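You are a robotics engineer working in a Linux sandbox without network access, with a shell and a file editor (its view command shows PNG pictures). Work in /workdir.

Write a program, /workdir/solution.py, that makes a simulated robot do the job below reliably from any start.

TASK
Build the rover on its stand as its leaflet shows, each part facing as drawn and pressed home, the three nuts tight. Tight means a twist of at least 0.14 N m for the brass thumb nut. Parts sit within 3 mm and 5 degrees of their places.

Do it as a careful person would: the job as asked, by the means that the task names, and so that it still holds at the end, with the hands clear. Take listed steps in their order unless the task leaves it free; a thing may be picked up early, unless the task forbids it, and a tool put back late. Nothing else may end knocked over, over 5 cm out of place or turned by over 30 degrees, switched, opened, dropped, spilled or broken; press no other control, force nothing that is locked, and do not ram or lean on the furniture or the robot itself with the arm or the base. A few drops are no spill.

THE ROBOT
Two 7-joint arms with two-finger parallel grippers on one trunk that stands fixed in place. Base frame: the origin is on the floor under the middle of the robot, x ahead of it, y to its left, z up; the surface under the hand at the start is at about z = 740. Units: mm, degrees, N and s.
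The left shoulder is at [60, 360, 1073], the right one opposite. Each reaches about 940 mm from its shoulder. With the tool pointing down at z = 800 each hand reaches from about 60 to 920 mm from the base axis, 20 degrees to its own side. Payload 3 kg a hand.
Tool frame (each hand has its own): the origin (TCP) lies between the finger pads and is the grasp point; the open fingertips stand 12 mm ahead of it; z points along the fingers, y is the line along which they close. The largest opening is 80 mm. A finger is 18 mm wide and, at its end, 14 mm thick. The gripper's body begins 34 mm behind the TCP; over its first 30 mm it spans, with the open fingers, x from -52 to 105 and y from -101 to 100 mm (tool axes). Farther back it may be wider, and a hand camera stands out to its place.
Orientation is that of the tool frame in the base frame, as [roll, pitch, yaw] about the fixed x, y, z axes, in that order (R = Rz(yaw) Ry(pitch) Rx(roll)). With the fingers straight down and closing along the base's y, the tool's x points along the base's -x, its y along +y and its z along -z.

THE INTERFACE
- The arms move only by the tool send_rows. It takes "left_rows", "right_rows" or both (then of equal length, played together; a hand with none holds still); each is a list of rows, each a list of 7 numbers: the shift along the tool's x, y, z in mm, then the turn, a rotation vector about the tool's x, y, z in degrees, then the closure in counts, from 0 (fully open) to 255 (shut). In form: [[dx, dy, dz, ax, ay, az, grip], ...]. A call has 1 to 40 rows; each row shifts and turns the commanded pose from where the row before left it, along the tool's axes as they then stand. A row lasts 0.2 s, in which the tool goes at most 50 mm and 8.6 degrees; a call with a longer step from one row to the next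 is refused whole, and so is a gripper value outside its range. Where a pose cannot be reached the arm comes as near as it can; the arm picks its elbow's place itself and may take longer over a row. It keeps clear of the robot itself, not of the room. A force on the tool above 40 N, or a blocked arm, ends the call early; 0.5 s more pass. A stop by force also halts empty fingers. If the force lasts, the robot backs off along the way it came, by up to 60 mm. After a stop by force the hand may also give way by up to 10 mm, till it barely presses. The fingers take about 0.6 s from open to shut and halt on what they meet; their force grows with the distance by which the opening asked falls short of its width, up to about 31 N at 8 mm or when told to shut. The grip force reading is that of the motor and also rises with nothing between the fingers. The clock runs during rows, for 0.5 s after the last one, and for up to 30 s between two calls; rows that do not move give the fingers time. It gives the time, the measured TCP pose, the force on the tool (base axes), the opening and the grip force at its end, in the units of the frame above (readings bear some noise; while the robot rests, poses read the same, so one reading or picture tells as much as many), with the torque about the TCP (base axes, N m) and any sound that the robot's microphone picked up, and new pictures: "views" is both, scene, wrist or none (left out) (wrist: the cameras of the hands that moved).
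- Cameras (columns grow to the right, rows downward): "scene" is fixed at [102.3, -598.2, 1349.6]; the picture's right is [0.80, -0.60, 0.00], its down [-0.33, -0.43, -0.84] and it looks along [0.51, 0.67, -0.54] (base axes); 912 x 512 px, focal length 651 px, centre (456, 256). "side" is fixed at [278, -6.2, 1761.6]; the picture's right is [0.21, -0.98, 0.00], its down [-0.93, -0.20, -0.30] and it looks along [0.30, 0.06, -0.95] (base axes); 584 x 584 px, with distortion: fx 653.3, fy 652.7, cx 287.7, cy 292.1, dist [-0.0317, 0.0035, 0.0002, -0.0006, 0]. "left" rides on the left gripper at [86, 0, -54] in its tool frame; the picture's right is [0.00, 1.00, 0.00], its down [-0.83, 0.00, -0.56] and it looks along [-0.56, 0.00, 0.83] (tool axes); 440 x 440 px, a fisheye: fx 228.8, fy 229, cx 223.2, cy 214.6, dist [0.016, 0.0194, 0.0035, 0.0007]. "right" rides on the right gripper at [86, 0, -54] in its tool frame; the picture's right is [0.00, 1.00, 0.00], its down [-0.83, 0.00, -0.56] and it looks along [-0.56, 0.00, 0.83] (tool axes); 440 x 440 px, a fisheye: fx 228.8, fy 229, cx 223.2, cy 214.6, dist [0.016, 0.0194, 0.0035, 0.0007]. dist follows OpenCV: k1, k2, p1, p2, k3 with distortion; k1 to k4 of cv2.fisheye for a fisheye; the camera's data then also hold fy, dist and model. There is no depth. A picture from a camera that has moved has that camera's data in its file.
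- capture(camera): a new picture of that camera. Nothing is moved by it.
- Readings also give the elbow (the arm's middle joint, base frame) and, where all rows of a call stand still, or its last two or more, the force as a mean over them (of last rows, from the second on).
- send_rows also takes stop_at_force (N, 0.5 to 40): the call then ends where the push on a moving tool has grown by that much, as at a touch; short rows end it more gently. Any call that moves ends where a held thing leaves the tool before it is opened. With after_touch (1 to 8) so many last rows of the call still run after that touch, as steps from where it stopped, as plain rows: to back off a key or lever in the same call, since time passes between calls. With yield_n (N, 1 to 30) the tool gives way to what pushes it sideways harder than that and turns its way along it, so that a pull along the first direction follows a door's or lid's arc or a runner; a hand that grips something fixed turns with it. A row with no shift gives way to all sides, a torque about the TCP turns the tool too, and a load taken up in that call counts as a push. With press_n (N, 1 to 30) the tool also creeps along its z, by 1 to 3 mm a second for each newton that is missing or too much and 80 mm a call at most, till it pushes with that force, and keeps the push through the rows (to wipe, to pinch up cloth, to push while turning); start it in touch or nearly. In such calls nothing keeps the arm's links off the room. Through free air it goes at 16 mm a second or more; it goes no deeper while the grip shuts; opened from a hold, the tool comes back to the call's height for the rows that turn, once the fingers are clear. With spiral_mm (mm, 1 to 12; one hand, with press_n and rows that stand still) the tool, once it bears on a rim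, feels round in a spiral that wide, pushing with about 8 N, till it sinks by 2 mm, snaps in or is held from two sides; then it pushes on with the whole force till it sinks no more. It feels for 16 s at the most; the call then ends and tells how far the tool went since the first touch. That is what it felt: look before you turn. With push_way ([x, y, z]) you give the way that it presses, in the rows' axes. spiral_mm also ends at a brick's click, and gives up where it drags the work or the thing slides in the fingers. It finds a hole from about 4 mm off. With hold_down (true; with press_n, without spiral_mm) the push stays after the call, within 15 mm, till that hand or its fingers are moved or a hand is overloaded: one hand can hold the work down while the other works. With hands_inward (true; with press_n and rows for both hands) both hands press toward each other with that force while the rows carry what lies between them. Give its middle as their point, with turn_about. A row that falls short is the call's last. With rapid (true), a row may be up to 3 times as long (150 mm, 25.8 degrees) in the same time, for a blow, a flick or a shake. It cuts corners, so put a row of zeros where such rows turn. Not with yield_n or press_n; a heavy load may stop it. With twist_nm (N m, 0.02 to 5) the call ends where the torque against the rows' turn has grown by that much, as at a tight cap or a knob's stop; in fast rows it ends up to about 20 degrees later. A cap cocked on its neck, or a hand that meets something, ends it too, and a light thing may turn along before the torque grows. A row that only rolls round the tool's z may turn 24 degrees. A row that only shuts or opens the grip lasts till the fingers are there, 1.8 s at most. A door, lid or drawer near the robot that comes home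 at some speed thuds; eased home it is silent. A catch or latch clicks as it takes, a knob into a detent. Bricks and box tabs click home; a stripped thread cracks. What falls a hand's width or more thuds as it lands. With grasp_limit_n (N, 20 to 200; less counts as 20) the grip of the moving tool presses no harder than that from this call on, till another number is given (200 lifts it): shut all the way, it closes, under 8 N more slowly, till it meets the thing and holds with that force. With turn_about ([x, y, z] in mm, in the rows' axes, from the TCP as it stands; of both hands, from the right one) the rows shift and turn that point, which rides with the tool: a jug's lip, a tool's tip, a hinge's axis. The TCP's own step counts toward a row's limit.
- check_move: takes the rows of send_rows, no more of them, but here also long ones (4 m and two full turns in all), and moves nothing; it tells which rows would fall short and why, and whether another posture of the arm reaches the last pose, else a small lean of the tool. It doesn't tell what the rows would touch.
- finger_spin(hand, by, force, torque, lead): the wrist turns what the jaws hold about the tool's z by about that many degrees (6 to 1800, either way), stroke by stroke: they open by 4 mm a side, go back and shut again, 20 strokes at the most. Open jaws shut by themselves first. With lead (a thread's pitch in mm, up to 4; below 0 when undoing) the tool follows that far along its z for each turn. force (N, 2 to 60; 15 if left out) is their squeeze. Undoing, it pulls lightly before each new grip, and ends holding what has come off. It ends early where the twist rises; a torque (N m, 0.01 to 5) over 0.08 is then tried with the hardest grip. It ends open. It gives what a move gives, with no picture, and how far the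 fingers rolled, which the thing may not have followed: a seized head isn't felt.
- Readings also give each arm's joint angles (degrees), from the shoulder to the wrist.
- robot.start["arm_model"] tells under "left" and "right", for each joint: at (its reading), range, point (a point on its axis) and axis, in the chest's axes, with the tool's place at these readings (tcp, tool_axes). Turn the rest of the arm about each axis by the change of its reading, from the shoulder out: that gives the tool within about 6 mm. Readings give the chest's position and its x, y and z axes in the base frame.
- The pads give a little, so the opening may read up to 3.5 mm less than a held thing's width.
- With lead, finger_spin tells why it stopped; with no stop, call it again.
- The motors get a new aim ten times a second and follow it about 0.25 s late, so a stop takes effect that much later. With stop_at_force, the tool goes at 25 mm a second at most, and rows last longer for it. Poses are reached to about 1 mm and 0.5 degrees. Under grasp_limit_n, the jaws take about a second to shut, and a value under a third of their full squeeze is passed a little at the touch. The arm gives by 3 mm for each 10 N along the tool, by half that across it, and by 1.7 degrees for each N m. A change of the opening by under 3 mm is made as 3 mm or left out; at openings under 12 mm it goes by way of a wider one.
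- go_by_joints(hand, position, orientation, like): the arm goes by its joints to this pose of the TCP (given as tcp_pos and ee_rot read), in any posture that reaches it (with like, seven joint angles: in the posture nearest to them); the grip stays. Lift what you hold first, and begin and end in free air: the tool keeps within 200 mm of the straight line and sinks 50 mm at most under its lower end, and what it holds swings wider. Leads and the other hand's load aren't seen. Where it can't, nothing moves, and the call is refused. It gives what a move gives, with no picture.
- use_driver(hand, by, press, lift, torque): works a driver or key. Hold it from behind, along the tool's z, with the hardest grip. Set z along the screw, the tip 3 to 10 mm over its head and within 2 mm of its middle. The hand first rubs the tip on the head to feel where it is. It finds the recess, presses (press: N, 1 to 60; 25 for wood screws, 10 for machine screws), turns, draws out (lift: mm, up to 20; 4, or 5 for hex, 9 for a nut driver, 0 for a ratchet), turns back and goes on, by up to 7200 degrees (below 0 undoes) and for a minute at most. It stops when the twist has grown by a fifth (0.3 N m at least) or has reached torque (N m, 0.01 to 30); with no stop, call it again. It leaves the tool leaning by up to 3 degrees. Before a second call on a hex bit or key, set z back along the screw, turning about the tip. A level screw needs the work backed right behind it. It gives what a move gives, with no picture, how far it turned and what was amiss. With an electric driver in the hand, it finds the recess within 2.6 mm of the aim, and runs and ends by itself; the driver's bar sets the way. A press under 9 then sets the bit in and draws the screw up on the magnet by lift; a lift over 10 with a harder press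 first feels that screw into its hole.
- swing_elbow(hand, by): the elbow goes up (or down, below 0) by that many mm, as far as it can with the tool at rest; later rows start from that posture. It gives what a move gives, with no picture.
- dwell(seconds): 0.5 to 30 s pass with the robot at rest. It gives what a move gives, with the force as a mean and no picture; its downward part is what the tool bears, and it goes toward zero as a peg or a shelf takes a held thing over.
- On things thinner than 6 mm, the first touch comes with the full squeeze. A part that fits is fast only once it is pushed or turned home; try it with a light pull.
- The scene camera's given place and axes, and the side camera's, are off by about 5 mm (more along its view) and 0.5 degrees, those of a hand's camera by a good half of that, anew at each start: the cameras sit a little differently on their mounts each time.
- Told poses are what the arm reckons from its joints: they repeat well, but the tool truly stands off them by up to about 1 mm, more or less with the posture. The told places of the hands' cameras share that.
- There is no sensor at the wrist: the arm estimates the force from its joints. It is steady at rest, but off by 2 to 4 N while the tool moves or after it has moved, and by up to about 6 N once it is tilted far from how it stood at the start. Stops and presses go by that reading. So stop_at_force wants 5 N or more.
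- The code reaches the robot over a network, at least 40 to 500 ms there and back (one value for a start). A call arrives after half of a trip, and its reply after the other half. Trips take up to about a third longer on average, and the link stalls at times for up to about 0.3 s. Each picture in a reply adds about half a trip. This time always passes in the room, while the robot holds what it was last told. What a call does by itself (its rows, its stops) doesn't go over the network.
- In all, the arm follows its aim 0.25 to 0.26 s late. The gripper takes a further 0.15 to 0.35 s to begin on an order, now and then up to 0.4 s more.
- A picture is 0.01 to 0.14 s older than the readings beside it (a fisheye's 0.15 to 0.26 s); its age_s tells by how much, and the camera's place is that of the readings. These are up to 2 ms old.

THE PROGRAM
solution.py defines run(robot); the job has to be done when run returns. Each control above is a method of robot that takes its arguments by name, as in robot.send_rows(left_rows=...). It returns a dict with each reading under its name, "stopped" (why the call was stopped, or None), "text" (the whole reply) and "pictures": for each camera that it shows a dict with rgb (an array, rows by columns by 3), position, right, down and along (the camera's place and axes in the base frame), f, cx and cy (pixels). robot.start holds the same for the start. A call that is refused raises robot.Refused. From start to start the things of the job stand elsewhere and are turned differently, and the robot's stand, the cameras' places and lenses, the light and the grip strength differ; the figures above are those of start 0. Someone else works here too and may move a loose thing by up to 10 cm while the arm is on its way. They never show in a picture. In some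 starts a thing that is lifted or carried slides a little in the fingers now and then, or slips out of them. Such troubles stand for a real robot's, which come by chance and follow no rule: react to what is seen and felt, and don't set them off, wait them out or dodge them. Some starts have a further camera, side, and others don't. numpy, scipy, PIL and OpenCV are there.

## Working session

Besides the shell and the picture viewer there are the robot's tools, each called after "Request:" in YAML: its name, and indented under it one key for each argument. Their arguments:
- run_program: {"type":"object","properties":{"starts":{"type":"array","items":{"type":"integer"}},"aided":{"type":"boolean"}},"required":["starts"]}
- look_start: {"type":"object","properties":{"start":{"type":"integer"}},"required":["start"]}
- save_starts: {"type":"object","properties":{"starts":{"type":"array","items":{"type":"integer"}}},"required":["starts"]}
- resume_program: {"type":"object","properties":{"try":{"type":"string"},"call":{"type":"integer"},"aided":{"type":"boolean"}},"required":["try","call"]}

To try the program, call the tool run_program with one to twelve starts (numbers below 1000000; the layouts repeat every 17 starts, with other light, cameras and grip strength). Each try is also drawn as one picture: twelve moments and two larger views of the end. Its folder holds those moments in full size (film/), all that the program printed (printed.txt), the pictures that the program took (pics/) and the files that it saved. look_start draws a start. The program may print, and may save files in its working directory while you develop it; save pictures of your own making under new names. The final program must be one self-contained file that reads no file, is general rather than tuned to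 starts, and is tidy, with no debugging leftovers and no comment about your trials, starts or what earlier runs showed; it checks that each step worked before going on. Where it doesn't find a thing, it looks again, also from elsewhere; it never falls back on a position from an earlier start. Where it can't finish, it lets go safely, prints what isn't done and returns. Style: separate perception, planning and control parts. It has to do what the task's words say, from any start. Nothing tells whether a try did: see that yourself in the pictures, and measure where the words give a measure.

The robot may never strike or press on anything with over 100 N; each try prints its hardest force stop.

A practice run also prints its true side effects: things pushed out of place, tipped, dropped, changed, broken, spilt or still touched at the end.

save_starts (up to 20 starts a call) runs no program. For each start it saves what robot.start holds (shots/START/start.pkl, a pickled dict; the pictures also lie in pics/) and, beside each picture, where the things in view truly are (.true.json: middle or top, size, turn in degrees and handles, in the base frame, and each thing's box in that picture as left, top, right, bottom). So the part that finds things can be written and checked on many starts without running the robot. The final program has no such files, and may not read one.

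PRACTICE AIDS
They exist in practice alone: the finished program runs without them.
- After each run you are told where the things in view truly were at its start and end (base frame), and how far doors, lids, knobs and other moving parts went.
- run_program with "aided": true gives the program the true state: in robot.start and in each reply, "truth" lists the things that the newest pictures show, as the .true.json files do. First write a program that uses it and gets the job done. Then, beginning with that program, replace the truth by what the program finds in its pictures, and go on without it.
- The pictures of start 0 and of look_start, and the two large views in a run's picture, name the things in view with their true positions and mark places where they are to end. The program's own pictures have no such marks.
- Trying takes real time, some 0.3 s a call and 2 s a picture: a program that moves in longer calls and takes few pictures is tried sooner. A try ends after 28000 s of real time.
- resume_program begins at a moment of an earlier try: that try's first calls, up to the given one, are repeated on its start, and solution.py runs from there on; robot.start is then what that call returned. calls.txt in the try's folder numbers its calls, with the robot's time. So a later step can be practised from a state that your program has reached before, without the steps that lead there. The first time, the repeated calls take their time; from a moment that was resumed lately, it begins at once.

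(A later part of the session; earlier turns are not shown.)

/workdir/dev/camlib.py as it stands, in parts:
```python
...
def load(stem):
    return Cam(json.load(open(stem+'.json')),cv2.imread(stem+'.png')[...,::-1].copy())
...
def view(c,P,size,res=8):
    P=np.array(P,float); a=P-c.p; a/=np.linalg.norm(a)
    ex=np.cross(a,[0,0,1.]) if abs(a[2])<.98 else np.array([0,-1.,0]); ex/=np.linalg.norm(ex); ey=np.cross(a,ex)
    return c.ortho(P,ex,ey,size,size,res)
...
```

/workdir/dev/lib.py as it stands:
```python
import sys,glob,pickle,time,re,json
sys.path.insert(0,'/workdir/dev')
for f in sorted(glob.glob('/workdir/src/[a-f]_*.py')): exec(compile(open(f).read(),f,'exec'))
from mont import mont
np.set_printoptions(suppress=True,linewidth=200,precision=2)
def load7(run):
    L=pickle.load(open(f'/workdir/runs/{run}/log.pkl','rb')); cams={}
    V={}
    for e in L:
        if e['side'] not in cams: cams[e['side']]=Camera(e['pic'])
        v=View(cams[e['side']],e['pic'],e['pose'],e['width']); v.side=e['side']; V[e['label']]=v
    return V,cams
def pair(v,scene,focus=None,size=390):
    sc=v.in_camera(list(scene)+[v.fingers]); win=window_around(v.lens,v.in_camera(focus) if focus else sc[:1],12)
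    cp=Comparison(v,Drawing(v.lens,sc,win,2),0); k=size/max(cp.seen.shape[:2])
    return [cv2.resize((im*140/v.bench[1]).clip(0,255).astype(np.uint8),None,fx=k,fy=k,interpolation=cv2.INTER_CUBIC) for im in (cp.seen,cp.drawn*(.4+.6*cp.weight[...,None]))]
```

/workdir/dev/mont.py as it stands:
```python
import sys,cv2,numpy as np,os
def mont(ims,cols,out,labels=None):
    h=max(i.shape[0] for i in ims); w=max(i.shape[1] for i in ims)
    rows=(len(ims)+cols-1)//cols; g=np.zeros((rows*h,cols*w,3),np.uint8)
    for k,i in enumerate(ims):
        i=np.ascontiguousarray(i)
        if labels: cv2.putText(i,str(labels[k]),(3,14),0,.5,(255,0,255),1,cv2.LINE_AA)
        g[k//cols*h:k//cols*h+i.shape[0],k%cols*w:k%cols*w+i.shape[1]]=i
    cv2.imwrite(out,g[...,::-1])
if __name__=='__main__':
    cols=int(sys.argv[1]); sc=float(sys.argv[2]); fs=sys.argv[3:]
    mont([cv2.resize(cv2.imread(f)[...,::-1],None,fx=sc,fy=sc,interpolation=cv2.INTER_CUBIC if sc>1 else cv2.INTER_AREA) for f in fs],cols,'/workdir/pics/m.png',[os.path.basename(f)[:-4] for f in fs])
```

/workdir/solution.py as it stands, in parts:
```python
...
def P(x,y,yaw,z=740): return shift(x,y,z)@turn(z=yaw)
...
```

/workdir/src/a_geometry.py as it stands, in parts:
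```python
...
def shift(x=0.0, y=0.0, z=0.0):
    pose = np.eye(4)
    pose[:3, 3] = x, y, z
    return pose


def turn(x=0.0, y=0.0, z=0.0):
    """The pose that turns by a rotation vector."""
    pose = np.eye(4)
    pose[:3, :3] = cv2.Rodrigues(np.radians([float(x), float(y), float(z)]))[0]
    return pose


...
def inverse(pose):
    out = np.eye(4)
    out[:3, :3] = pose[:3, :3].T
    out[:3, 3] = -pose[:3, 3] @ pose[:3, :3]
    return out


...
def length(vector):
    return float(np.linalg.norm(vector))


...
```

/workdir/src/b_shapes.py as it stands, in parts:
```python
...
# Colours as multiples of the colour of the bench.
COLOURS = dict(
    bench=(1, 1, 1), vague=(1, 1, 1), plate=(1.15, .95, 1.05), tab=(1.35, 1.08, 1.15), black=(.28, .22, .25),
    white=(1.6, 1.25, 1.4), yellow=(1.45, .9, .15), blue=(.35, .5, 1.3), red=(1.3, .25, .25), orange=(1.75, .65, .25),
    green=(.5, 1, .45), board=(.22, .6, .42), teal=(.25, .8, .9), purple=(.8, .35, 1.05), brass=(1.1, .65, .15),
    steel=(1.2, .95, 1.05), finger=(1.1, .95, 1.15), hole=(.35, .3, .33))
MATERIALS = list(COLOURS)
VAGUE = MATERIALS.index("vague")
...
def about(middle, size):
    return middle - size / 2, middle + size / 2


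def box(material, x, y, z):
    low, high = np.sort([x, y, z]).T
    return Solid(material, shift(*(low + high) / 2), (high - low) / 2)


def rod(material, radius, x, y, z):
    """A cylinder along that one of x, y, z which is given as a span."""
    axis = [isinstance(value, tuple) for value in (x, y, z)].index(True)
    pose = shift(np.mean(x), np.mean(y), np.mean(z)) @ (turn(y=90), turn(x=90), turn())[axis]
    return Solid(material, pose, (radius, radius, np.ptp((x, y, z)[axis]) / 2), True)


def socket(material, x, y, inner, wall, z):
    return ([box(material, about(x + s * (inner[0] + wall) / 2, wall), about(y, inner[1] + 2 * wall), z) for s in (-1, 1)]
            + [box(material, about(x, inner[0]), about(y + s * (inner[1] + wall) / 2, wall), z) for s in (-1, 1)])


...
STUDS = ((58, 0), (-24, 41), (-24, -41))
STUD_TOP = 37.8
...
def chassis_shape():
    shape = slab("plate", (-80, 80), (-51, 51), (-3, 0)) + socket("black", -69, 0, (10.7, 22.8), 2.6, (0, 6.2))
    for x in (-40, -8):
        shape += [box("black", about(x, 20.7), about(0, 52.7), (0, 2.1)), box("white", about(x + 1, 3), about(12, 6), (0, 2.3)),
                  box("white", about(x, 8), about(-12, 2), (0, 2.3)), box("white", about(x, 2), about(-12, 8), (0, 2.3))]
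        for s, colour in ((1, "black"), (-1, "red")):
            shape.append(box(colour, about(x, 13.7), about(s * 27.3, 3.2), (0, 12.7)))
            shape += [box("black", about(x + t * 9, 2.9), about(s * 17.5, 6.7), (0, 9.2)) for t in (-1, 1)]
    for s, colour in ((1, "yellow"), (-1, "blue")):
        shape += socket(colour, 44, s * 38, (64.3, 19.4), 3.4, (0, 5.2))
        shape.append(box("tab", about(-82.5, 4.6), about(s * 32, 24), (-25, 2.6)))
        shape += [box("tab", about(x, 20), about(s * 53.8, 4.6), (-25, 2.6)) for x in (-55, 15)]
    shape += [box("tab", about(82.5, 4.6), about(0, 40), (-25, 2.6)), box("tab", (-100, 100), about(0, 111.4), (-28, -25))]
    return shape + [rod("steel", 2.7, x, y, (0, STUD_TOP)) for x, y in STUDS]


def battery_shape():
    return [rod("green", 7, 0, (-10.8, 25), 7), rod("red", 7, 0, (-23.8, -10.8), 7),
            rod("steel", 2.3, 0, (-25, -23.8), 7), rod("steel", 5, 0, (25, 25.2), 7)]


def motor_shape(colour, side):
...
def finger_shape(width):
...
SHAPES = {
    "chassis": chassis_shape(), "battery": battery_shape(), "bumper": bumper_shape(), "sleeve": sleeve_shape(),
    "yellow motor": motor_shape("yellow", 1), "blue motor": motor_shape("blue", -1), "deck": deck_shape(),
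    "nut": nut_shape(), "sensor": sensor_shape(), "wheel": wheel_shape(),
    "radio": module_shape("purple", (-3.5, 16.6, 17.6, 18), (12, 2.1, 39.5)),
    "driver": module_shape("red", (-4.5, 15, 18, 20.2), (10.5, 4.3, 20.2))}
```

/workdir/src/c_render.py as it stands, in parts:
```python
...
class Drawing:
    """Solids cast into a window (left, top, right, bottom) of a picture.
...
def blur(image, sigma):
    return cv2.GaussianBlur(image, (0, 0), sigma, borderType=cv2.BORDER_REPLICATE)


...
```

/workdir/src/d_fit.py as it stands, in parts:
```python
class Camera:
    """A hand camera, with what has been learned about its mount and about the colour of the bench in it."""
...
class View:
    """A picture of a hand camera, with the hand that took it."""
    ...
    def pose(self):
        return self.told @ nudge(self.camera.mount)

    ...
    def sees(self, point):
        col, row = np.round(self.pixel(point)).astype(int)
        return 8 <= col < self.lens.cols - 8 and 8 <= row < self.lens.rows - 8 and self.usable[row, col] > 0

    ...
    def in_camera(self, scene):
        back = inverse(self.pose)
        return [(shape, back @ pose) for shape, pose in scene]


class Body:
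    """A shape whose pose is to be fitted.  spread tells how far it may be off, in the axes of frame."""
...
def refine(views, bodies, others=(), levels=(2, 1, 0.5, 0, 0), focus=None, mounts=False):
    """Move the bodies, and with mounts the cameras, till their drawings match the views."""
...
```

```bash
cd /workdir
cat runs/008_start2/pics/005_left.json; python3 - <<'E'
import pickle
L=pickle.load(open('/workdir/dev/layouts.pkl','rb'))
for t in L[2]: print(t)
s=pickle.load(open('/workdir/shots/2/start.pkl','rb')); print(s.keys()); print(s['arm_model']['left']); print(s['text'][:1500])
E
```

```text
{"position": [639.5, 105.3, 1090.2], "right": [0.4025, 0.9155, -0.0026], "down": [0.8289, -0.3633, 0.4254], "along": [0.3884, -0.1733, -0.9051], "f": 228.8, "cx": 223.2, "cy": 214.6, "fy": 229.0, "dist": [0.016, 0.0194, 0.0035, 0.0007], "model": "fisheye", "age_s": 0.211}{'name': 'controller deck', 'centre': [844.0, 175.0, 750.0], 'size': [100.0, 112.0, 21.0], 'yaw': 173.0, 'tilt': 0, 'foot_top_z': [740.0, 761.0], 'box': [175, 226, 223, 261]}
{'name': 'spacer sleeve', 'centre': [799.0, 83.0, 754.0], 'size': [14.0, 14.0, 28.0], 'yaw': 175.0, 'tilt': 0, 'foot_top_z': [740.0, 768.0], 'box': [153, 226, 162, 238]}
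{'name': 'spacer sleeve', 'centre': [641.0, -123.0, 754.0], 'size': [14.0, 14.0, 28.0], 'yaw': -46.0, 'tilt': 0, 'foot_top_z': [740.0, 768.0], 'box': [57, 170, 69, 181]}
{'name': 'spacer sleeve', 'centre': [805.0, -231.0, 754.0], 'size': [14.0, 14.0, 28.0], 'yaw': -3.0, 'tilt': 0, 'foot_top_z': [740.0, 768.0], 'box': [49, 227, 59, 238]}
{'name': 'yellow gear motor', 'centre': [607.0, 165.0, 751.0], 'size': [19.0, 64.0, 22.0], 'yaw': -86.0, 'tilt': 0, 'foot_top_z': [740.0, 762.0], 'box': [175, 132, 193, 169]}
{'name': 'rover wheel', 'centre': [706.0, 145.0, 771.0], 'size': [56.0, 56.0, 18.0], 'yaw': 0.0, 'tilt': 90, 'foot_top_z': [742.0, 800.0], 'box': [170, 187, 185, 216]}
{'name': 'battery', 'centre': [678.0, 252.0, 747.0], 'size': [50.0, 14.0, 14.0], 'yaw': -101.0, 'tilt': 15, 'foot_top_z': [738.0, 756.0], 'box': [218, 177, 243, 188]}
{'name': 'blue gear motor', 'centre': [784.0, -126.0, 751.0], 'size': [19.0, 64.0, 22.0], 'yaw': 72.0, 'tilt': 0, 'foot_top_z': [740.0, 762.0], 'box': [76, 213, 87, 238]}
{'name': 'rover wheel', 'centre': [706.0, -185.0, 771.0], 'size': [56.0, 56.0, 18.0], 'yaw': -180.0, 'tilt': 90, 'foot_top_z': [742.0, 800.0], 'box': [39, 192, 59, 216]}
{'name': 'battery', 'centre': [583.0, 258.0, 747.0], 'size': [50.0, 14.0, 14.0], 'yaw': -110.0, 'tilt': 15, 'foot_top_z': [738.0, 756.0], 'box': [221, 129, 249, 145]}
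{'name': 'brass thumb nut', 'centre': [605.0, -235.0, 748.0], 'size': [22.0, 22.0, 16.0], 'yaw': -30.0, 'tilt': 0, 'foot_top_z': [740.0, 756.0], 'box': [21, 159, 31, 170]}
{'name': 'brass thumb nut', 'centre': [615.0, 24.0, 748.0], 'size': [22.0, 22.0, 16.0], 'yaw': 51.0, 'tilt': 0, 'foot_top_z': [740.0, 756.0], 'box': [111, 152, 123, 165]}
{'name': 'brass thumb nut', 'centre': [691.0, 79.0, 748.0], 'size': [22.0, 22.0, 16.0], 'yaw': -8.0, 'tilt': 0, 'foot_top_z': [740.0, 756.0], 'box': [142, 185, 154, 196]}
{'name': 'driver module', 'centre': [870.0, -122.0, 750.0], 'size': [22.0, 34.0, 21.0], 'yaw': 104.0, 'tilt': 0, 'foot_top_z': [740.0, 761.0], 'box': [88, 245, 101, 258]}
{'name': 'radio module', 'centre': [704.0, -132.0, 760.0], 'size': [22.0, 34.0, 40.0], 'yaw': -137.0, 'tilt': 0, 'foot_top_z': [740.0, 780.0], 'box': [61, 191, 75, 209]}
{'name': 'range sensor', 'centre': [829.0, -300.0, 754.0], 'size': [44.0, 14.0, 29.0], 'yaw': -139.0, 'tilt': 0, 'foot_top_z': [740.0, 769.0], 'box': [32, 231, 47, 246]}
dict_keys(['stopped', 'text', 't', 'left_tcp_pos', 'left_ee_rot', 'left_ft_force', 'left_torque', 'left_gripper_width', 'left_gripper_force', 'left_joint angles', 'left_elbow', 'right_tcp_pos', 'right_ee_rot', 'right_ft_force', 'right_torque', 'right_gripper_width', 'right_gripper_force', 'right_joint angles', 'right_elbow', 'chest position', 'chest axes', 'pictures', 'arm_model'])
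{'at': [7.38, -7.9, 6.16, 122.35, 0.92, 65.49, 13.1], 'range': [[-164.0, 164.0], [-99.0, 99.0], [-164.0, 164.0], [6.0, 174.0], [-164.0, 164.0], [-33.0, 179.0], [-209.0, 119.0]], 'point': [[60.0, 360.0, 0.0], [60.0, 360.0, 0.0], [16.9, 365.6, 313.0], [96.4, 346.4, 324.3], [469.7, 258.1, 240.1], [469.7, 258.1, 240.1], [555.5, 238.2, 133.2]], 'axis': [[0.0, 0.0, -1.0], [0.1285, 0.9917, 0.0], [0.1363, -0.0177, -0.9905], [0.2331, 0.9723, 0.0147], [-0.8864, 0.2062, 0.4146], [0.2266, 0.974, 0.0001], [-0.0003, 0.0, 1.0]], 'slides': [False, False, False, False, False, False, False], 'tcp': [555.5, 238.2, 33.2], 'tool_axes': [[-1.0, 0.0, -0.0003], [0.0, 1.0, 0.0], [0.0003, 0.0, -1.0]]}
t: 0.0
left_tcp_pos: [555.5, 238.2, 1106.1]
left_ee_rot: [180.0, 0.0, -180.0]
left_ft_force: [0.0, 0.0, 0.0]
left_torque: [0.0, 0.0, 0.0]
left_gripper_width: 79.9
left_gripper_force: 0.1
left_joint angles: [7.4, -7.9, 6.2, 122.3, 0.9, 65.5, 13.1]
left_elbow: [96.0, 346.0, 1396.9]
right_tcp_pos: [633.9, -250.1, 1018.8]
right_ee_rot: [-180.0, 0.0, -180.0]
right_ft_force: [0.0, 0.0, 0.0]
right_torque: [0.0, 0.0, 0.0]
right_gripper_width: 79.9
right_gripper_force: 0.1
right_joint angles: [4.6, 9.2, 6.4, 114.8, -1.2, 56.0, 11.6]
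right_elbow: [190.0, -340.1, 1371.9]
chest position: [-0.1, -0.0, 1073.2]
chest axes: [[1.0, 0.0, 0.0], [0.0, 1.0, 0.0], [0.0, 0.0, 1.0]]
```

```bash
cd /workdir; python3 - <<'E'
import re
s=open('src/b_shapes.py').read()
s=s.replace('''        shape += socket(colour, 44, s * 38, (64.3, 19.4), 3.4, (0, 5.2))
        shape.append(box("tab", about(-82.5, 4.6), about(s * 32, 24), (-25, 2.6)))
        shape += [box("tab", about(x, 20), about(s * 53.8, 4.6), (-25, 2.6)) for x in (-55, 15)]
    shape += [box("tab", about(82.5, 4.6), about(0, 40), (-25, 2.6)), box("tab", (-100, 100), about(0, 111.4), (-28, -25))]
    return shape + [rod("steel", 2.7, x, y, (0, STUD_TOP)) for x, y in STUDS]
''','''        shape += socket(colour, 44, s * 38, (64.3, 19.4), 3.4, (0, 5.2))
    return shape + [rod("steel", 2.7, x, y, (0, STUD_TOP)) for x, y in STUDS]


def stand_shape():
    """The stand has the frame of a chassis that sits in the middle of it."""
    shape = [box("tab", about(82.5, 4.6), about(0, 40), (-25, 2.6)), box("tab", (-100, 100), about(0, 111.4), (-28, -25))]
    for s in (-1, 1):
        shape.append(box("tab", about(-82.5, 4.6), about(s * 32, 24), (-25, 2.6)))
        shape += [box("tab", about(x, 20), about(s * 53.8, 4.6), (-25, 2.6)) for x in (-55, 15)]
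    return shape
''').replace('''    "chassis": chassis_shape(), "battery"''','''    "chassis": chassis_shape(), "stand": stand_shape(), "battery"''')
open('src/b_shapes.py','w').write(s)
E
cat >> dev/lib.py <<'E'
LAY=pickle.load(open('/workdir/dev/layouts.pkl','rb'))
KIND={'controller deck':'deck','spacer sleeve':'sleeve','yellow gear motor':'yellow motor','blue gear motor':'blue motor','rover wheel':'wheel','battery':'battery','brass thumb nut':'nut','driver module':'driver','radio module':'radio','range sensor':'sensor'}
R8=[2,4,7,8,9,12,13,14,22]
def truth(start):
    L=LAY[start%17]; w=[t['centre'] for t in L if t['name']=='rover wheel']; C=shift(w[0][0]+75,np.mean([a[1] for a in w]),770); out=[]
    for t in L:
        k=KIND.get(t['name'])
        if k: out.append((k,shift(*t['centre'][:2],771 if k=='wheel' else 740)@turn(z=t['yaw']+(180 if k=='wheel' else 90))))
    return C,out
def readpic(f):
    d=json.load(open(f[:-4]+'.json')); d['rgb']=cv2.imread(f)[...,::-1].copy(); return d
def load8(start):
    run=f'/workdir/runs/008_start{start}'; L=pickle.load(open(run+'/log.pkl','rb'))
    fs=[f for f in sorted(glob.glob(run+'/pics/*.png')) if '000_' not in f]; cams={}; V=[]
    for e,f in zip(L,fs):
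        d=readpic(f)
        if e['side'] not in cams: cams[e['side']]=Camera(d)
        v=View(cams[e['side']],d,e['pose'],e['width']); v.side=e['side']; v.label=e['label']; V.append(v)
    return V,cams
E
cat > dev/t_cal.py <<'E'
exec(open('/workdir/dev/lib.py').read())
out={}
for st in R8:
    V,cams=load8(st); C,T=truth(st)
    for name,labels in (('012',('cal0','cal1','cal2')),('0123',('cal0','cal1','cal2','cal3'))):
        for c in cams.values(): c.mount=np.zeros(6)
        t=time.time(); b=[Body(SHAPES['chassis'],C,(5,5,3,1,1,3)),Body(SHAPES['stand'],C,(5,5,3,1,1,3))]
        refine([v for v in V if v.label in labels],b,levels=(4,3,2,1,1,.5,0,0),mounts=True)
        print(st,name,six(inverse(C)@b[0].pose),six(inverse(C)@b[1].pose),cams['left'].mount,cams['right'].mount,round(time.time()-t,1),V[0].bench,V[-1].bench)
    out[st]=(b[0].pose,b[1].pose,{s:c.mount for s,c in cams.items()})
pickle.dump(out,open('/workdir/dev/cal8.pkl','wb'))
E
python3 dev/t_cal.py
```

```text
2 012 [-1.19  0.64  0.85  0.07  0.54 -0.62] [-1.42  0.9  -0.25  0.08  0.23 -0.67] [ 1.92  5.29 -4.15 -0.02 -0.84  0.54] [ 2.44  0.95 -2.39  0.05 -0.15  0.66] 2.9 [ 90.55 111.   102.91] [ 99.39 121.   112.6 ]
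2 0123 [-1.09  0.48  0.38 -0.13  0.03  0.06] [-1.44  0.54 -0.05 -0.04  0.02  0.11] [-0.53  3.27  1.41 -0.14 -0.01  0.16] [ 1.98  0.17 -2.48 -0.14  0.15 -0.06] 3.8 [ 90.55 111.   102.91] [ 99.39 121.   112.6 ]
4 012 [-1.58  0.33  0.35 -0.07  0.23  0.29] [-1.89  0.32  0.24 -0.17  0.16  0.28] [ 2.23  0.65 -2.47 -0.03 -0.03 -0.19] [ 1.64 -0.63  0.44  0.17  0.16 -0.17] 3.1 [105.47 129.   109.05] [108.04 127.   104.53]
4 0123 [-1.65  0.36  0.27 -0.07  0.18  0.16] [-1.97  0.29  0.39  0.01  0.07  0.14] [ 2.13  0.38 -2.   -0.04 -0.07 -0.04] [ 1.96 -0.76  0.16  0.1   0.07 -0.06] 4.0 [105.47 129.   109.05] [108.04 127.   104.53]
7 012 [-1.63  0.47  2.24 -0.15  0.09  0.25] [-1.93  0.42  2.    0.01  0.15  0.25] [-0.96  1.65 -1.12  0.04  0.06 -0.31] [ 0.28 -0.36 -3.17  0.13 -0.08 -0.15] 3.0 [145.12 164.   140.15] [137.54 160.   142.  ]
7 0123 [-1.71  0.38  1.13 -0.13  0.02  0.04] [-2.02  0.35  1.09 -0.01  0.04  0.03] [-0.96  0.96 -0.45 -0.04 -0.05 -0.11] [ 0.65 -1.45 -2.33 -0.   -0.19  0.03] 3.9 [145.12 164.   140.15] [137.54 160.   142.  ]
8 012 [-1.23  0.54  0.91 -0.17  0.04 -0.09] [-1.5   0.58  1.1  -0.04  0.2  -0.09] [ 0.13 -2.03  1.04  0.15 -0.08  0.13] [-1.22 -1.47 -0.42  0.06  0.01  0.  ] 3.1 [104.27 127.   108.41] [107.59 130.   109.72]
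8 0123 [-1.33  0.53 -0.03 -0.13  0.01  0.18] [-1.64  0.58 -0.02 -0.16  0.17  0.22] [-0.17 -2.35  1.07  0.15  0.03 -0.08] [-1.37 -2.14  0.21 -0.03  0.14 -0.24] 4.0 [104.27 127.   108.41] [107.59 130.   109.72]
9 012 [ 0.41  0.36 -4.1  -0.18  0.44  0.01] [ 0.06  0.24 -1.92 -0.88 -0.21 -0.02] [ 4.47  0.34  1.73 -0.54 -0.43 -0.01] [ 1.51 -2.29  2.87  0.36  0.29  0.23] 3.0 [132.97 165.   151.95] [126.44 153.   138.66]
9 0123 [ 0.53  0.19 -2.69 -0.08  0.11  0.13] [ 0.21  0.2  -2.46 -0.05  0.06  0.17] [ 3.27  0.94  6.42 -0.18 -0.01  0.07] [ 1.11 -1.84  0.81  0.22  0.31  0.03] 4.0 [132.97 165.   151.95] [126.44 153.   138.66]
12 012 [-1.12  0.63 -0.29 -0.08 -0.01  0.17] [-1.49  0.7   0.25 -0.06 -0.54  0.23] [ 1.92 -1.78 -2.62 -0.23  0.08 -0.08] [-0.67  3.08 -5.18  0.    0.18 -0.14] 3.0 [106.67 120.    96.38] [ 89.99 109.    91.97]
12 0123 [-1.08  0.67 -0.74 -0.03 -0.08  0.05] [-1.4   0.73 -0.58  0.   -0.4   0.12] [ 1.96 -1.93 -2.48 -0.28  0.05  0.07] [-0.41  2.41 -4.64 -0.1   0.13 -0.03] 3.7 [106.67 120.    96.38] [ 89.99 109.    91.97]
13 012 [-0.03  0.23 -1.56 -0.1  -0.3  -0.11] [-0.48  0.18 -1.49  0.23  0.28 -0.12] [-0.46  2.19  3.99 -0.33 -0.29  0.26] [ 1.17 -1.52 -1.95  0.03  0.32  0.06] 2.9 [102.37 126.   109.61] [104.   130.   114.59]
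13 0123 [ 0.08  0.24 -0.21 -0.07 -0.11  0.11] [-0.4   0.22 -0.49  0.12  0.16  0.14] [-0.71  3.07  3.94 -0.23 -0.11  0.08] [ 0.98 -1.03 -1.76  0.12  0.42 -0.12] 3.8 [102.37 126.   109.61] [104.   130.   114.59]
14 012 [-0.13  0.09  1.01 -0.05  0.09  0.12] [-0.42  0.09  1.26 -0.1  -0.01  0.15] [ 0.    0.43 -6.23  0.3   0.19 -0.53] [-1.63 -0.06 -2.87  0.61  0.32 -0.31] 2.8 [100.57 124.   109.98] [103.66 125.   111.21]
14 0123 [-0.38 -0.05  0.85 -0.08  0.05  0.15] [-1.   -0.06  1.92 -0.19 -1.07  0.16] [-0.66 -0.03 -5.78  0.21  0.22 -0.55] [-1.28 -0.53 -3.    0.49  0.29 -0.35] 3.9 [100.57 124.   109.98] [103.66 125.   111.21]
22 012 [-0.35  0.1  -2.16  0.19 -0.16 -0.41] [-0.63  0.02 -2.08  0.3  -0.02 -0.44] [ 1.8  -2.94  3.71  0.23 -0.24  0.42] [-0.25 -1.76  7.75  0.21 -0.07  0.39] 3.0 [111.   132.   112.59] [ 96.75 119.   103.95]
22 0123 [-0.2   0.01 -1.09  0.13 -0.1  -0.01] [-0.46 -0.08 -0.92  0.37 -0.03 -0.05] [ 1.61 -2.28  3.03  0.22 -0.07  0.07] [-1.02 -1.03  6.98  0.28  0.17  0.08] 3.9 [111.   132.   112.59] [ 96.75 119.   103.95]
```

```bash
cd /workdir; cat > dev/t_cal.py <<'E'
exec(open('/workdir/dev/lib.py').read())
out={}; F={}
def fingers(V,side):
    res=[]
    for v in V:
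        if v.side==side and v.label in('cal0','cal1','cal2','survey1'):
            w=copy.copy(v); w.width=200; b=Body(finger_shape(v.width),v.tool,(3,3,3,.01,.01,.01)); refine([w],[b],levels=(2,1,.5,0,0,0)); res.append(b.step[:3])
    return np.median(res,0),np.std(res,0)
for st in R8:
    V,cams=load8(st); C,T=truth(st)
    for name,labels in (('012',('cal0','cal1','cal2')),('012o',('cal0','cal1','cal2','over')),('0123',('cal0','cal1','cal2','cal3'))):
        for c in cams.values(): c.mount=np.zeros(6)
        t=time.time(); b=[Body(SHAPES['chassis'],C,(5,5,.05,.02,.02,3)),Body(SHAPES['stand'],C,(5,5,.05,.02,.02,3))]
        refine([v for v in V if v.label in labels],b,levels=(4,3,2,2,1,1,.5,.5,0,0,0),mounts=True)
        f=[fingers(V,s) for s in cams]; F.setdefault(name,[]).extend(a[0] for a in f)
        print(st,name,b[0].step[[0,1,5]],cams['left'].mount,cams['right'].mount,f[0][0],f[1][0],f[0][1])
    out[st]=(b[0].pose,b[1].pose,{s:c.mount for s,c in cams.items()})
for k,v in F.items(): print(k,np.mean(v,0),np.std(v,0))
pickle.dump(out,open('/workdir/dev/cal8.pkl','wb'))
E
python3 dev/t_cal.py
```

```text
2 012 [-0.86  0.73 -0.1 ] [ 0.87  3.83  0.48 -0.01 -0.41  0.2 ] [ 2.15 -0.01 -1.4  -0.11  0.05  0.08] [ 0.02  0.56 -1.29] [0.19 0.32 0.22] [0.16 0.3  0.23]
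2 012o [-0.99  0.67  0.07] [-0.5   3.14  1.87 -0.1   0.06  0.18] [ 1.94  0.03 -1.93 -0.15  0.16 -0.07] [ 0.4   0.52 -0.52] [ 0.23  0.48 -0.08] [0.23 0.19 0.15]
2 0123 [-0.91  0.59 -0.05] [-0.71  3.07  2.34 -0.12  0.01  0.3 ] [ 2.05 -0.09 -1.48 -0.14  0.1   0.06] [ 0.39  0.16 -0.23] [0.21 0.33 0.2 ] [0.24 0.19 0.18]
4 012 [-1.5   0.37  0.03] [ 2.3   0.49 -2.95 -0.1  -0.11  0.11] [ 1.86 -0.85 -0.28  0.06  0.04  0.05] [ 0.64  0.03 -0.12] [ 0.39  0.47 -0.29] [0.37 0.43 0.33]
4 012o [-1.47  0.37  0.13] [ 2.18  0.44 -2.62 -0.09 -0.04  0.04] [ 1.76 -0.95 -0.04  0.03  0.09 -0.04] [0.65 0.1  0.1 ] [ 0.38  0.6  -0.25] [0.4  0.43 0.35]
4 0123 [-1.46  0.37  0.03] [ 2.21  0.66 -2.84 -0.02 -0.14  0.13] [ 1.92 -0.64 -0.16  0.11  0.06  0.05] [ 0.61 -0.13 -0.04] [ 0.33  0.57 -0.33] [0.37 0.42 0.32]
7 012 [-1.42  0.49  0.16] [-0.87  0.44  0.87  0.01  0.05 -0.19] [ 0.32 -1.65 -1.16  0.03 -0.12 -0.09] [0.38 0.36 0.37] [0.36 0.5  0.16] [0.18 0.29 0.18]
7 012o [-1.45  0.5   0.08] [-0.82  0.44  0.84  0.02  0.01 -0.13] [ 0.39 -1.65 -1.21  0.01 -0.17 -0.04] [0.38 0.27 0.36] [0.35 0.43 0.13] [0.18 0.29 0.19]
7 0123 [-1.44  0.42 -0.03] [-0.95  0.71  0.44 -0.03 -0.07 -0.02] [ 0.73 -1.72 -1.37 -0.01 -0.22  0.09] [ 0.31 -0.1   0.04] [0.39 0.54 0.15] [0.17 0.29 0.11]
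8 012 [-1.34  0.69 -0.14] [ 0.15 -2.28  0.89  0.14 -0.09  0.18] [-1.   -1.79 -0.53  0.02 -0.05  0.03] [ 0.19  0.54 -0.64] [-0.23  0.32 -1.01] [0.15 0.17 0.13]
8 012o [-1.34  0.61 -0.13] [ 0.05 -2.44  1.47  0.12 -0.02  0.2 ] [-1.02 -1.81 -0.69  0.01 -0.03 -0.  ] [ 0.27  0.56 -0.24] [-0.23  0.35 -1.12] [0.14 0.17 0.12]
8 0123 [-1.36  0.61  0.13] [-0.15 -2.34  1.16  0.16  0.01 -0.02] [-1.28 -1.97 -0.33 -0.02  0.1  -0.2 ] [ 0.25  0.6  -0.45] [-0.17  0.53 -0.83] [0.14 0.18 0.1 ]
9 012 [0.1  0.39 0.56] [ 4.37  1.89  0.22 -0.55 -0.31 -0.43] [ 1.06 -0.74 -1.12  0.19  0.57 -0.31] [-0.38  0.14 -1.06] [-0.26  0.8  -0.12] [0.13 0.2  0.15]
9 012o [-0.09  0.39  0.55] [ 4.16  2.91  1.74 -0.08 -0.26 -0.43] [ 1.07 -0.62 -2.    0.12  0.55 -0.3 ] [-0.33  0.87 -1.32] [-0.32  0.78 -0.75] [0.26 0.14 0.27]
9 0123 [0.04 0.27 0.03] [ 3.4   1.77  3.87 -0.17 -0.05  0.18] [ 1.28 -0.6  -1.88  0.22  0.25  0.11] [ 0.38  0.52 -0.1 ] [-0.41  0.06 -0.63] [0.34 0.22 0.31]
12 012 [-1.29  0.69  0.02] [ 2.02 -1.56 -3.04 -0.21  0.01  0.06] [-0.39  3.45 -6.29  0.01  0.08  0.  ] [ 0.14 -0.03  0.01] [ 0.09  0.53 -0.76] [0.17 0.14 0.05]
12 012o [-1.29  0.7   0.02] [ 2.   -1.54 -3.06 -0.21  0.    0.07] [-0.41  3.48 -6.24  0.03  0.1   0.01] [ 0.13 -0.08 -0.01] [ 0.08  0.55 -0.72] [0.17 0.14 0.06]
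12 0123 [-1.37  0.73  0.06] [ 1.91 -1.59 -3.19 -0.28  0.06  0.05] [-0.44  2.67 -5.51 -0.09  0.14 -0.01] [ 0.13 -0.06 -0.16] [0.37 0.62 0.04] [0.16 0.13 0.07]
13 012 [-0.26  0.24 -0.13] [-0.11  3.42  2.42 -0.17 -0.41  0.2 ] [ 0.95 -0.44 -3.64  0.14  0.38  0.15] [ 0.21  0.42 -1.12] [-0.14 -0.51 -1.8 ] [0.15 0.36 0.21]
13 012o [-0.29  0.23 -0.1 ] [-0.2   3.37  2.43 -0.18 -0.34  0.22] [ 0.98 -0.54 -3.7   0.1   0.36  0.08] [ 0.23  0.45 -1.1 ] [-0.13 -0.39 -1.8 ] [0.15 0.35 0.2 ]
13 0123 [-0.11  0.25  0.08] [-0.49  3.39  3.19 -0.2  -0.19  0.08] [ 0.85 -0.95 -2.39  0.1   0.44 -0.05] [ 0.11  0.56 -0.72] [ 0.1  -0.25 -0.91] [0.12 0.34 0.18]
14 012 [-0.07  0.15  0.17] [-0.15 -0.04 -5.68  0.27  0.24 -0.55] [-1.52 -0.49 -2.44  0.58  0.31 -0.38] [0.27 0.94 0.24] [0.04 0.72 0.23] [0.13 0.21 0.25]
14 012o [-0.08  0.17  0.1 ] [-0.11 -0.02 -5.92  0.25  0.2  -0.48] [-1.43 -0.46 -2.47  0.57  0.27 -0.34] [0.32 0.86 0.37] [0.02 0.71 0.19] [0.12 0.19 0.22]
14 0123 [-0.2  -0.    0.12] [-0.52 -0.   -5.51  0.24  0.16 -0.52] [-1.17 -0.36 -2.75  0.57  0.25 -0.33] [0.3  0.49 0.43] [-0.01  0.93  0.02] [0.12 0.18 0.16]
22 012 [-0.59  0.1  -0.18] [ 1.65 -1.69  1.16  0.24 -0.17  0.16] [-0.18 -0.43  5.58  0.31 -0.03  0.17] [ 0.17 -0.4  -0.37] [ 0.12 -0.24 -0.89] [0.14 0.31 0.12]
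22 012o [-0.64  0.07 -0.11] [ 1.54 -1.66  1.08  0.24 -0.12  0.12] [-0.27 -0.38  5.38  0.29  0.04  0.11] [ 0.17 -0.37 -0.42] [ 0.1  -0.18 -1.04] [0.15 0.31 0.12]
22 0123 [-0.51  0.02  0.05] [ 1.63 -1.8   1.3   0.22 -0.06 -0.02] [-0.82 -0.82  6.37  0.3   0.12 -0.  ] [ 0.23 -0.06 -0.21] [ 0.23 -0.48 -0.46] [0.15 0.32 0.13]
012 [ 0.12  0.3  -0.46] [0.25 0.39 0.62]
012o [ 0.15  0.36 -0.46] [0.26 0.38 0.61]
0123 [ 0.21  0.27 -0.23] [0.23 0.37 0.36]
```

```bash
cd /workdir; cat >> dev/lib.py <<'E'
def cal8(st):
    V,cams=load8(st); C,S,m=pickle.load(open('/workdir/dev/cal8.pkl','rb'))[st]
    for s in cams: cams[s].mount=m[s]
    return V,C,S
E
cat > dev/t_col.py <<'E'
exec(open('/workdir/dev/lib.py').read())
S={}; P={}
for st in R8:
    V,C,St=cal8(st); _,T=truth(st); T=T+[('chassis',C),('stand',St)]
    for i,(k,p) in enumerate(T[:-2]):
        vs=sorted([v for v in V if v.sees(p[:3,3])],key=lambda v:length(v.pose[:3,3]-p[:3,3]))[:4]
        b=Body(SHAPES[k],p,(3,3,.05,.02,.02,3) if k!='wheel' else (3,3,1,2,.1,2)); refine(vs,[b],[(SHAPES[a],q) for j,(a,q) in enumerate(T) if j!=i and length(q[:3,3]-p[:3,3])<130],levels=(2,1,.5,0,0))
        T[i]=(k,b.pose); P.setdefault(k,[]).append(b.step)
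    for v in V:
        sc=v.in_camera([(SHAPES[k],p) for k,p in T]+[v.fingers]); sc=[e if e[1][2,3]>10 else ([],e[1]) for e in sc]
        d=Drawing(v.lens,sc,(0,0,440,440),1); lab=(d.owner[d.face]*32+d.material[d.face]).astype(np.int16)
        same=(cv2.erode(lab,np.ones((3,3),np.uint8))==cv2.dilate(lab,np.ones((3,3),np.uint8)))&(v.usable>0)&(d.face>0)
        for l in np.unique(lab[same]):
            k=(T+[('hand',0)])[l//32][0]; px=v.image[same&(lab==l)]/v.bench
            S.setdefault((MATERIALS[l%32],k),[]).append(px[np.random.permutation(len(px))[:40]])
    pickle.dump(T,open(f'/workdir/dev/true8_{st}.pkl','wb'))
for k,v in P.items(): print(k,np.mean(v,0),np.std(v,0))
S={k:np.vstack(v) for k,v in S.items()}; pickle.dump(S,open('/workdir/dev/colours.pkl','wb'))
for k in sorted(S):
    p=S[k]; m=p.mean(1); c=p/(p.sum(1,keepdims=True)+.05)
    print(k,len(p),'rgb',np.median(p,0),'bright',np.percentile(m,[5,25,50,75,95]),'chroma',np.median(c,0),np.percentile(c,84,0)/2-np.percentile(c,16,0)/2)
E
python3 dev/t_col.py
```

```text
deck [ 0.02  0.16  0.01  0.   -0.01  0.16] [0.88 0.77 0.01 0.01 0.01 0.2 ]
sleeve [-0.06  0.12 -0.   -0.    0.    0.4 ] [0.77 0.69 0.01 0.   0.   1.17]
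yellow motor [-0.32  0.32 -0.01  0.   -0.   -0.12] [0.69 0.7  0.01 0.   0.   0.23]
wheel [0.01 0.34 0.06 0.5  0.   0.21] [0.72 0.71 0.74 0.5  0.02 0.27]
battery [-0.29 -0.42  0.    0.   -0.    0.05] [0.6  0.79 0.   0.   0.   0.37]
blue motor [-0.47 -0.22 -0.   -0.   -0.   -0.07] [0.83 0.56 0.01 0.   0.   0.25]
nut [-0.01  0.07 -0.   -0.   -0.   -0.27] [0.69 0.83 0.01 0.   0.   1.81]
driver [-0.61 -0.13  0.01 -0.   -0.    0.16] [0.72 0.98 0.01 0.   0.   0.27]
radio [ 0.1  -0.46  0.01  0.    0.   -0.17] [0.53 0.85 0.01 0.   0.   0.66]
sensor [-0.   -0.13  0.01  0.   -0.    0.13] [1.02 0.78 0.01 0.   0.   0.21]
('black', 'blue motor') 2575 rgb [0.25 0.24 0.25] bright [0.1  0.17 0.25 0.38 0.64] chroma [0.31 0.31 0.32] [0.03 0.01 0.02]
('black', 'chassis') 6452 rgb [0.33 0.28 0.32] bright [0.08 0.23 0.31 0.38 0.52] chroma [0.34 0.29 0.32] [0.01 0.01 0.01]
('black', 'deck') 3819 rgb [0.13 0.15 0.14] bright [0.03 0.08 0.14 0.23 0.32] chroma [0.28 0.31 0.3 ] [0.07 0.04 0.04]
('black', 'driver') 3243 rgb [0.29 0.22 0.24] bright [0.08 0.16 0.24 0.34 0.46] chroma [0.36 0.27 0.3 ] [0.06 0.04 0.05]
('black', 'hand') 7200 rgb [0.32 0.28 0.3 ] bright [0.2  0.26 0.3  0.34 0.69] chroma [0.33 0.29 0.32] [0.01 0.01 0.01]
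('black', 'radio') 1841 rgb [0.18 0.17 0.18] bright [0.08 0.14 0.18 0.24 0.41] chroma [0.31 0.29 0.31] [0.04 0.04 0.03]
('black', 'sensor') 2183 rgb [0.12 0.15 0.14] bright [0.04 0.09 0.14 0.19 0.33] chroma [0.28 0.31 0.31] [0.05 0.03 0.03]
('black', 'wheel') 10821 rgb [0.24 0.21 0.23] bright [0.09 0.16 0.22 0.3  0.43] chroma [0.33 0.29 0.31] [0.02 0.01 0.02]
('black', 'yellow motor') 2279 rgb [0.28 0.27 0.27] bright [0.12 0.19 0.27 0.41 0.65] chroma [0.32 0.31 0.32] [0.02 0.01 0.02]
('blue', 'blue motor') 4535 rgb [0.39 0.54 1.04] bright [0.27 0.41 0.66 0.83 0.95] chroma [0.19 0.27 0.51] [0.03 0.01 0.03]
('blue', 'chassis') 5877 rgb [0.29 0.39 0.71] bright [0.2  0.31 0.47 0.6  0.75] chroma [0.2  0.26 0.5 ] [0.04 0.01 0.04]
('board', 'deck') 5491 rgb [0.31 0.62 0.47] bright [0.33 0.42 0.47 0.51 0.6 ] chroma [0.21 0.43 0.32] [0.02 0.02 0.01]
('brass', 'nut') 13108 rgb [0.98 0.66 0.26] bright [0.36 0.48 0.63 0.82 1.41] chroma [0.5  0.34 0.13] [0.03 0.02 0.03]
('finger', 'hand') 7200 rgb [1.01 0.9  1.  ] bright [0.66 0.84 0.97 1.12 1.39] chroma [0.34 0.3  0.34] [0.01 0.   0.01]
('green', 'battery') 5710 rgb [0.54 0.87 0.49] bright [0.37 0.53 0.64 0.73 0.9 ] chroma [0.27 0.45 0.25] [0.01 0.02 0.01]
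('hole', 'sensor') 1192 rgb [0.19 0.21 0.2 ] bright [0.1  0.15 0.2  0.28 0.43] chroma [0.3  0.32 0.31] [0.02 0.01 0.02]
('hole', 'sleeve') 2465 rgb [0.34 0.29 0.29] bright [0.14 0.24 0.31 0.38 0.57] chroma [0.35 0.3  0.3 ] [0.01 0.01 0.02]
('hole', 'wheel') 486 rgb [0.39 0.34 0.34] bright [0.08 0.22 0.36 0.6  0.98] chroma [0.35 0.3  0.31] [0.01 0.01 0.02]
('orange', 'wheel') 860 rgb [0.84 0.42 0.28] bright [0.37 0.45 0.52 0.59 0.7 ] chroma [0.53 0.26 0.18] [0.06 0.01 0.06]
('plate', 'chassis') 6680 rgb [1.12 0.95 1.05] bright [0.81 0.93 1.04 1.22 1.62] chroma [0.35 0.3  0.33] [0. 0. 0.]
('plate', 'deck') 815 rgb [0.53 0.57 0.55] bright [0.31 0.45 0.55 0.67 0.88] chroma [0.31 0.34 0.32] [0.01 0.01 0.01]
('purple', 'deck') 3455 rgb [0.43 0.27 0.56] bright [0.14 0.26 0.42 0.6  0.77] chroma [0.33 0.21 0.43] [0.03 0.04 0.02]
('purple', 'radio') 3219 rgb [0.61 0.36 0.74] bright [0.34 0.47 0.57 0.66 0.79] chroma [0.35 0.2  0.42] [0.01 0.02 0.02]
('red', 'battery') 5455 rgb [1.17 0.32 0.3 ] bright [0.28 0.46 0.6  0.72 0.92] chroma [0.62 0.18 0.17] [0.05 0.02 0.03]
('red', 'chassis') 5638 rgb [0.62 0.15 0.15] bright [0.14 0.2  0.3  0.58 0.76] chroma [0.62 0.17 0.17] [0.11 0.06 0.07]
('red', 'deck') 3191 rgb [0.65 0.2  0.16] bright [0.12 0.21 0.33 0.47 0.61] chroma [0.6  0.19 0.16] [0.09 0.05 0.07]
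('red', 'driver') 4053 rgb [0.79 0.24 0.23] bright [0.26 0.35 0.43 0.5  0.62] chroma [0.6  0.18 0.18] [0.06 0.03 0.03]
('steel', 'battery') 241 rgb [0.63 0.64 0.62] bright [0.44 0.52 0.63 0.69 0.75] chroma [0.32 0.33 0.32] [0.02 0.01 0.01]
('steel', 'blue motor') 3978 rgb [0.86 0.77 0.84] bright [0.34 0.63 0.82 1.05 1.74] chroma [0.34 0.3  0.33] [0.02 0.01 0.01]
('steel', 'chassis') 6234 rgb [0.89 0.78 0.83] bright [0.43 0.65 0.83 1.03 1.51] chroma [0.35 0.3  0.33] [0.01 0.01 0.01]
('steel', 'driver') 4975 rgb [1.   0.86 0.92] bright [0.41 0.66 0.93 1.08 1.69] chroma [0.35 0.3  0.32] [0.02 0.01 0.02]
('steel', 'radio') 4150 rgb [0.94 0.82 0.9 ] bright [0.48 0.69 0.89 1.03 1.79] chroma [0.35 0.3  0.33] [0.01 0.01 0.01]
('steel', 'sensor') 3737 rgb [0.92 0.83 0.89] bright [0.48 0.73 0.88 1.04 1.64] chroma [0.35 0.31 0.33] [0.01 0.01 0.01]
('steel', 'yellow motor') 4160 rgb [0.87 0.76 0.78] bright [0.33 0.61 0.79 1.06 1.86] chroma [0.35 0.31 0.32] [0.02 0.01 0.02]
('tab', 'blue motor') 1895 rgb [1.33 1.12 1.22] bright [0.82 1.06 1.22 1.4  1.6 ] chroma [0.36 0.3  0.33] [0. 0. 0.]
('tab', 'stand') 6977 rgb [1.09 0.91 0.97] bright [0.37 0.68 0.99 1.23 1.47] chroma [0.36 0.3  0.32] [0.01 0.   0.01]
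('tab', 'yellow motor') 2650 rgb [1.33 1.11 1.18] bright [0.75 1.01 1.21 1.4  1.63] chroma [0.36 0.3  0.32] [0. 0. 0.]
('teal', 'deck') 3179 rgb [0.15 0.46 0.51] bright [0.14 0.23 0.37 0.54 0.72] chroma [0.13 0.39 0.43] [0.09 0.04 0.03]
('teal', 'sensor') 4219 rgb [0.22 0.52 0.58] bright [0.19 0.35 0.44 0.53 0.75] chroma [0.16 0.38 0.42] [0.05 0.02 0.03]
('vague', 'chassis') 2423 rgb [1.06 0.96 1.  ] bright [0.56 0.8  1.   1.29 1.64] chroma [0.35 0.3  0.33] [0.01 0.01 0.01]
('vague', 'deck') 669 rgb [0.7  0.75 0.72] bright [0.24 0.52 0.72 0.87 1.01] chroma [0.31 0.34 0.33] [0.03 0.02 0.01]
('white', 'chassis') 1647 rgb [1.33 1.11 1.24] bright [0.51 0.97 1.23 1.43 1.64] chroma [0.36 0.3  0.33] [0. 0. 0.]
('white', 'sleeve') 13123 rgb [0.86 0.77 0.78] bright [0.52 0.68 0.8  1.05 1.58] chroma [0.35 0.31 0.32] [0.01 0.01 0.01]
('white', 'wheel') 8842 rgb [0.92 0.8  0.82] bright [0.63 0.75 0.85 0.95 1.1 ] chroma [0.35 0.31 0.32] [0. 0. 0.]
('yellow', 'chassis') 5829 rgb [1.04 0.73 0.28] bright [0.25 0.44 0.68 0.88 1.06] chroma [0.5  0.35 0.13] [0.04 0.01 0.06]
('yellow', 'yellow motor') 4628 rgb [1.42 0.99 0.29] bright [0.35 0.53 0.91 1.08 1.25] chroma [0.51 0.36 0.11] [0.03 0.01 0.03]
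```

```bash
cd /workdir; python3 - <<'E'
s=open('src/b_shapes.py').read()
a=s.index('COLOURS = dict('); b=s.index('MATERIALS = list')
s=s[:a]+'''COLOURS = dict(
    bench=(1, 1, 1), vague=(1, 1, 1), plate=(1.15, .98, 1.08), tab=(1.35, 1.12, 1.2), black=(.33, .28, .32),
    white=(1.5, 1.28, 1.36), yellow=(1.62, 1.14, .35), blue=(.48, .68, 1.28), red=(1.15, .33, .31), orange=(1.65, .75, .33),
    green=(.62, 1.02, .56), board=(.33, .65, .49), teal=(.27, .65, .72), purple=(.72, .42, .87), brass=(1.25, .85, .32),
    steel=(1.08, .94, 1), finger=(1.1, .98, 1.1), hole=(.36, .32, .32))
'''+s[b:]
open('src/b_shapes.py','w').write(s)
E
cat > src/e_find.py <<'E'
# ----------------------------------------------------------------------------
# Perception: finding things by their colours
# ----------------------------------------------------------------------------

HUES = ("yellow", "orange", "red", "purple", "blue", "teal", "board", "green", "white")
CLASSES = HUES + ("black",)
LIKENESS = dict(brass="yellow", plate="white", tab="white", finger="white", steel="white", hole="black")
CLASS_OF = np.array([[LIKENESS.get(material, material) == name for name in CLASSES] for material in MATERIALS], np.float32)
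CLASS_OF[MATERIALS.index("steel"), -2:] = 0.65, 0.15
KEY_COLOURS = {"chassis": "blue", "battery": "green", "bumper": "orange", "sleeve": "white", "yellow motor": "yellow",
               "blue motor": "blue", "deck": "board", "nut": "yellow", "sensor": "teal", "wheel": "black",
               "radio": "purple", "driver": "red"}


def ramp(values, low, high):
    return np.clip((values - low) / (high - low), 0, 1)


def chroma(colours):
    return (colours - colours.mean(-1, keepdims=True)) / (colours.sum(-1, keepdims=True) + 0.05)


def colour_classes(view):
    """For each pixel, how much it belongs to each of CLASSES.  The bench, lit or in shadow, belongs to none."""
    relative = blur(view.image, 0.5) / view.bench.astype(np.float32)
    hue, bright = chroma(relative), relative.mean(2)
    hues = chroma(np.array([COLOURS[name] for name in HUES], np.float32))
    reach, along = (hues * hues).sum(1), hue @ hues.T
    share = np.clip(along / reach, 0, 1.3)
    miss = (hue * hue).sum(2, keepdims=True) - 2 * share * along + share * share * reach
    miss += 0.0006 * (share < 0.3)
    nearness = np.exp((miss.min(2, keepdims=True) - miss) / 0.0006)
    classes = nearness / nearness.sum(2, keepdims=True) * ramp(share, 0.25, 0.7)
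    bare = (classes.sum(2) < 0.1) * (bright > 0.3) * view.usable
    small = [cv2.resize(layer, None, fx=0.25, fy=0.25, interpolation=cv2.INTER_AREA) for layer in (bare * bright, bare)]
    total, weight = (blur(layer, 2.5) + 0.02 * blur(layer, 10) + 1e-5 for layer in small)
    bright = bright / cv2.resize(total / weight, bright.shape[::-1])
    classes[..., :-1] *= ramp(bright, 0.1, 0.25)[..., None]
    uncoloured = 1 - classes[..., :-1].sum(2)
    black = uncoloured * ramp(bright, 0.62, 0.38)
    classes[..., -1] = np.maximum(classes[..., -1] * ramp(bright, 0.38, 0.62), uncoloured * ramp(bright, 1.2, 1.5))
    return np.dstack([classes, black])
E
cat > dev/t_cls.py <<'E'
exec(open('/workdir/dev/lib.py').read())
PAL=np.array([(255,220,0),(255,120,0),(255,0,0),(170,0,255),(0,60,255),(0,220,220),(0,120,40),(60,255,60),(255,255,255),(0,0,0)],float)
def show(v):
    c=colour_classes(v); return (c@PAL+(1-c.sum(2,keepdims=True))*110).clip(0,255).astype(np.uint8)
if __name__=='__main__':
    ims=[]
    for st,i in((2,5),(4,6),(7,16),(9,15),(12,8),(22,0)):
        V,C,S=cal8(st); t=time.time(); ims+=[V[i].image.astype(np.uint8),show(V[i])]; print(time.time()-t)
    mont(ims,4,'/workdir/pics/m.png')
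E
python3 dev/t_cls.py
```

```text
0.05986189842224121
0.05416512489318848
0.05457663536071777
0.0552215576171875
0.05425620079040527
0.05381512641906738
```

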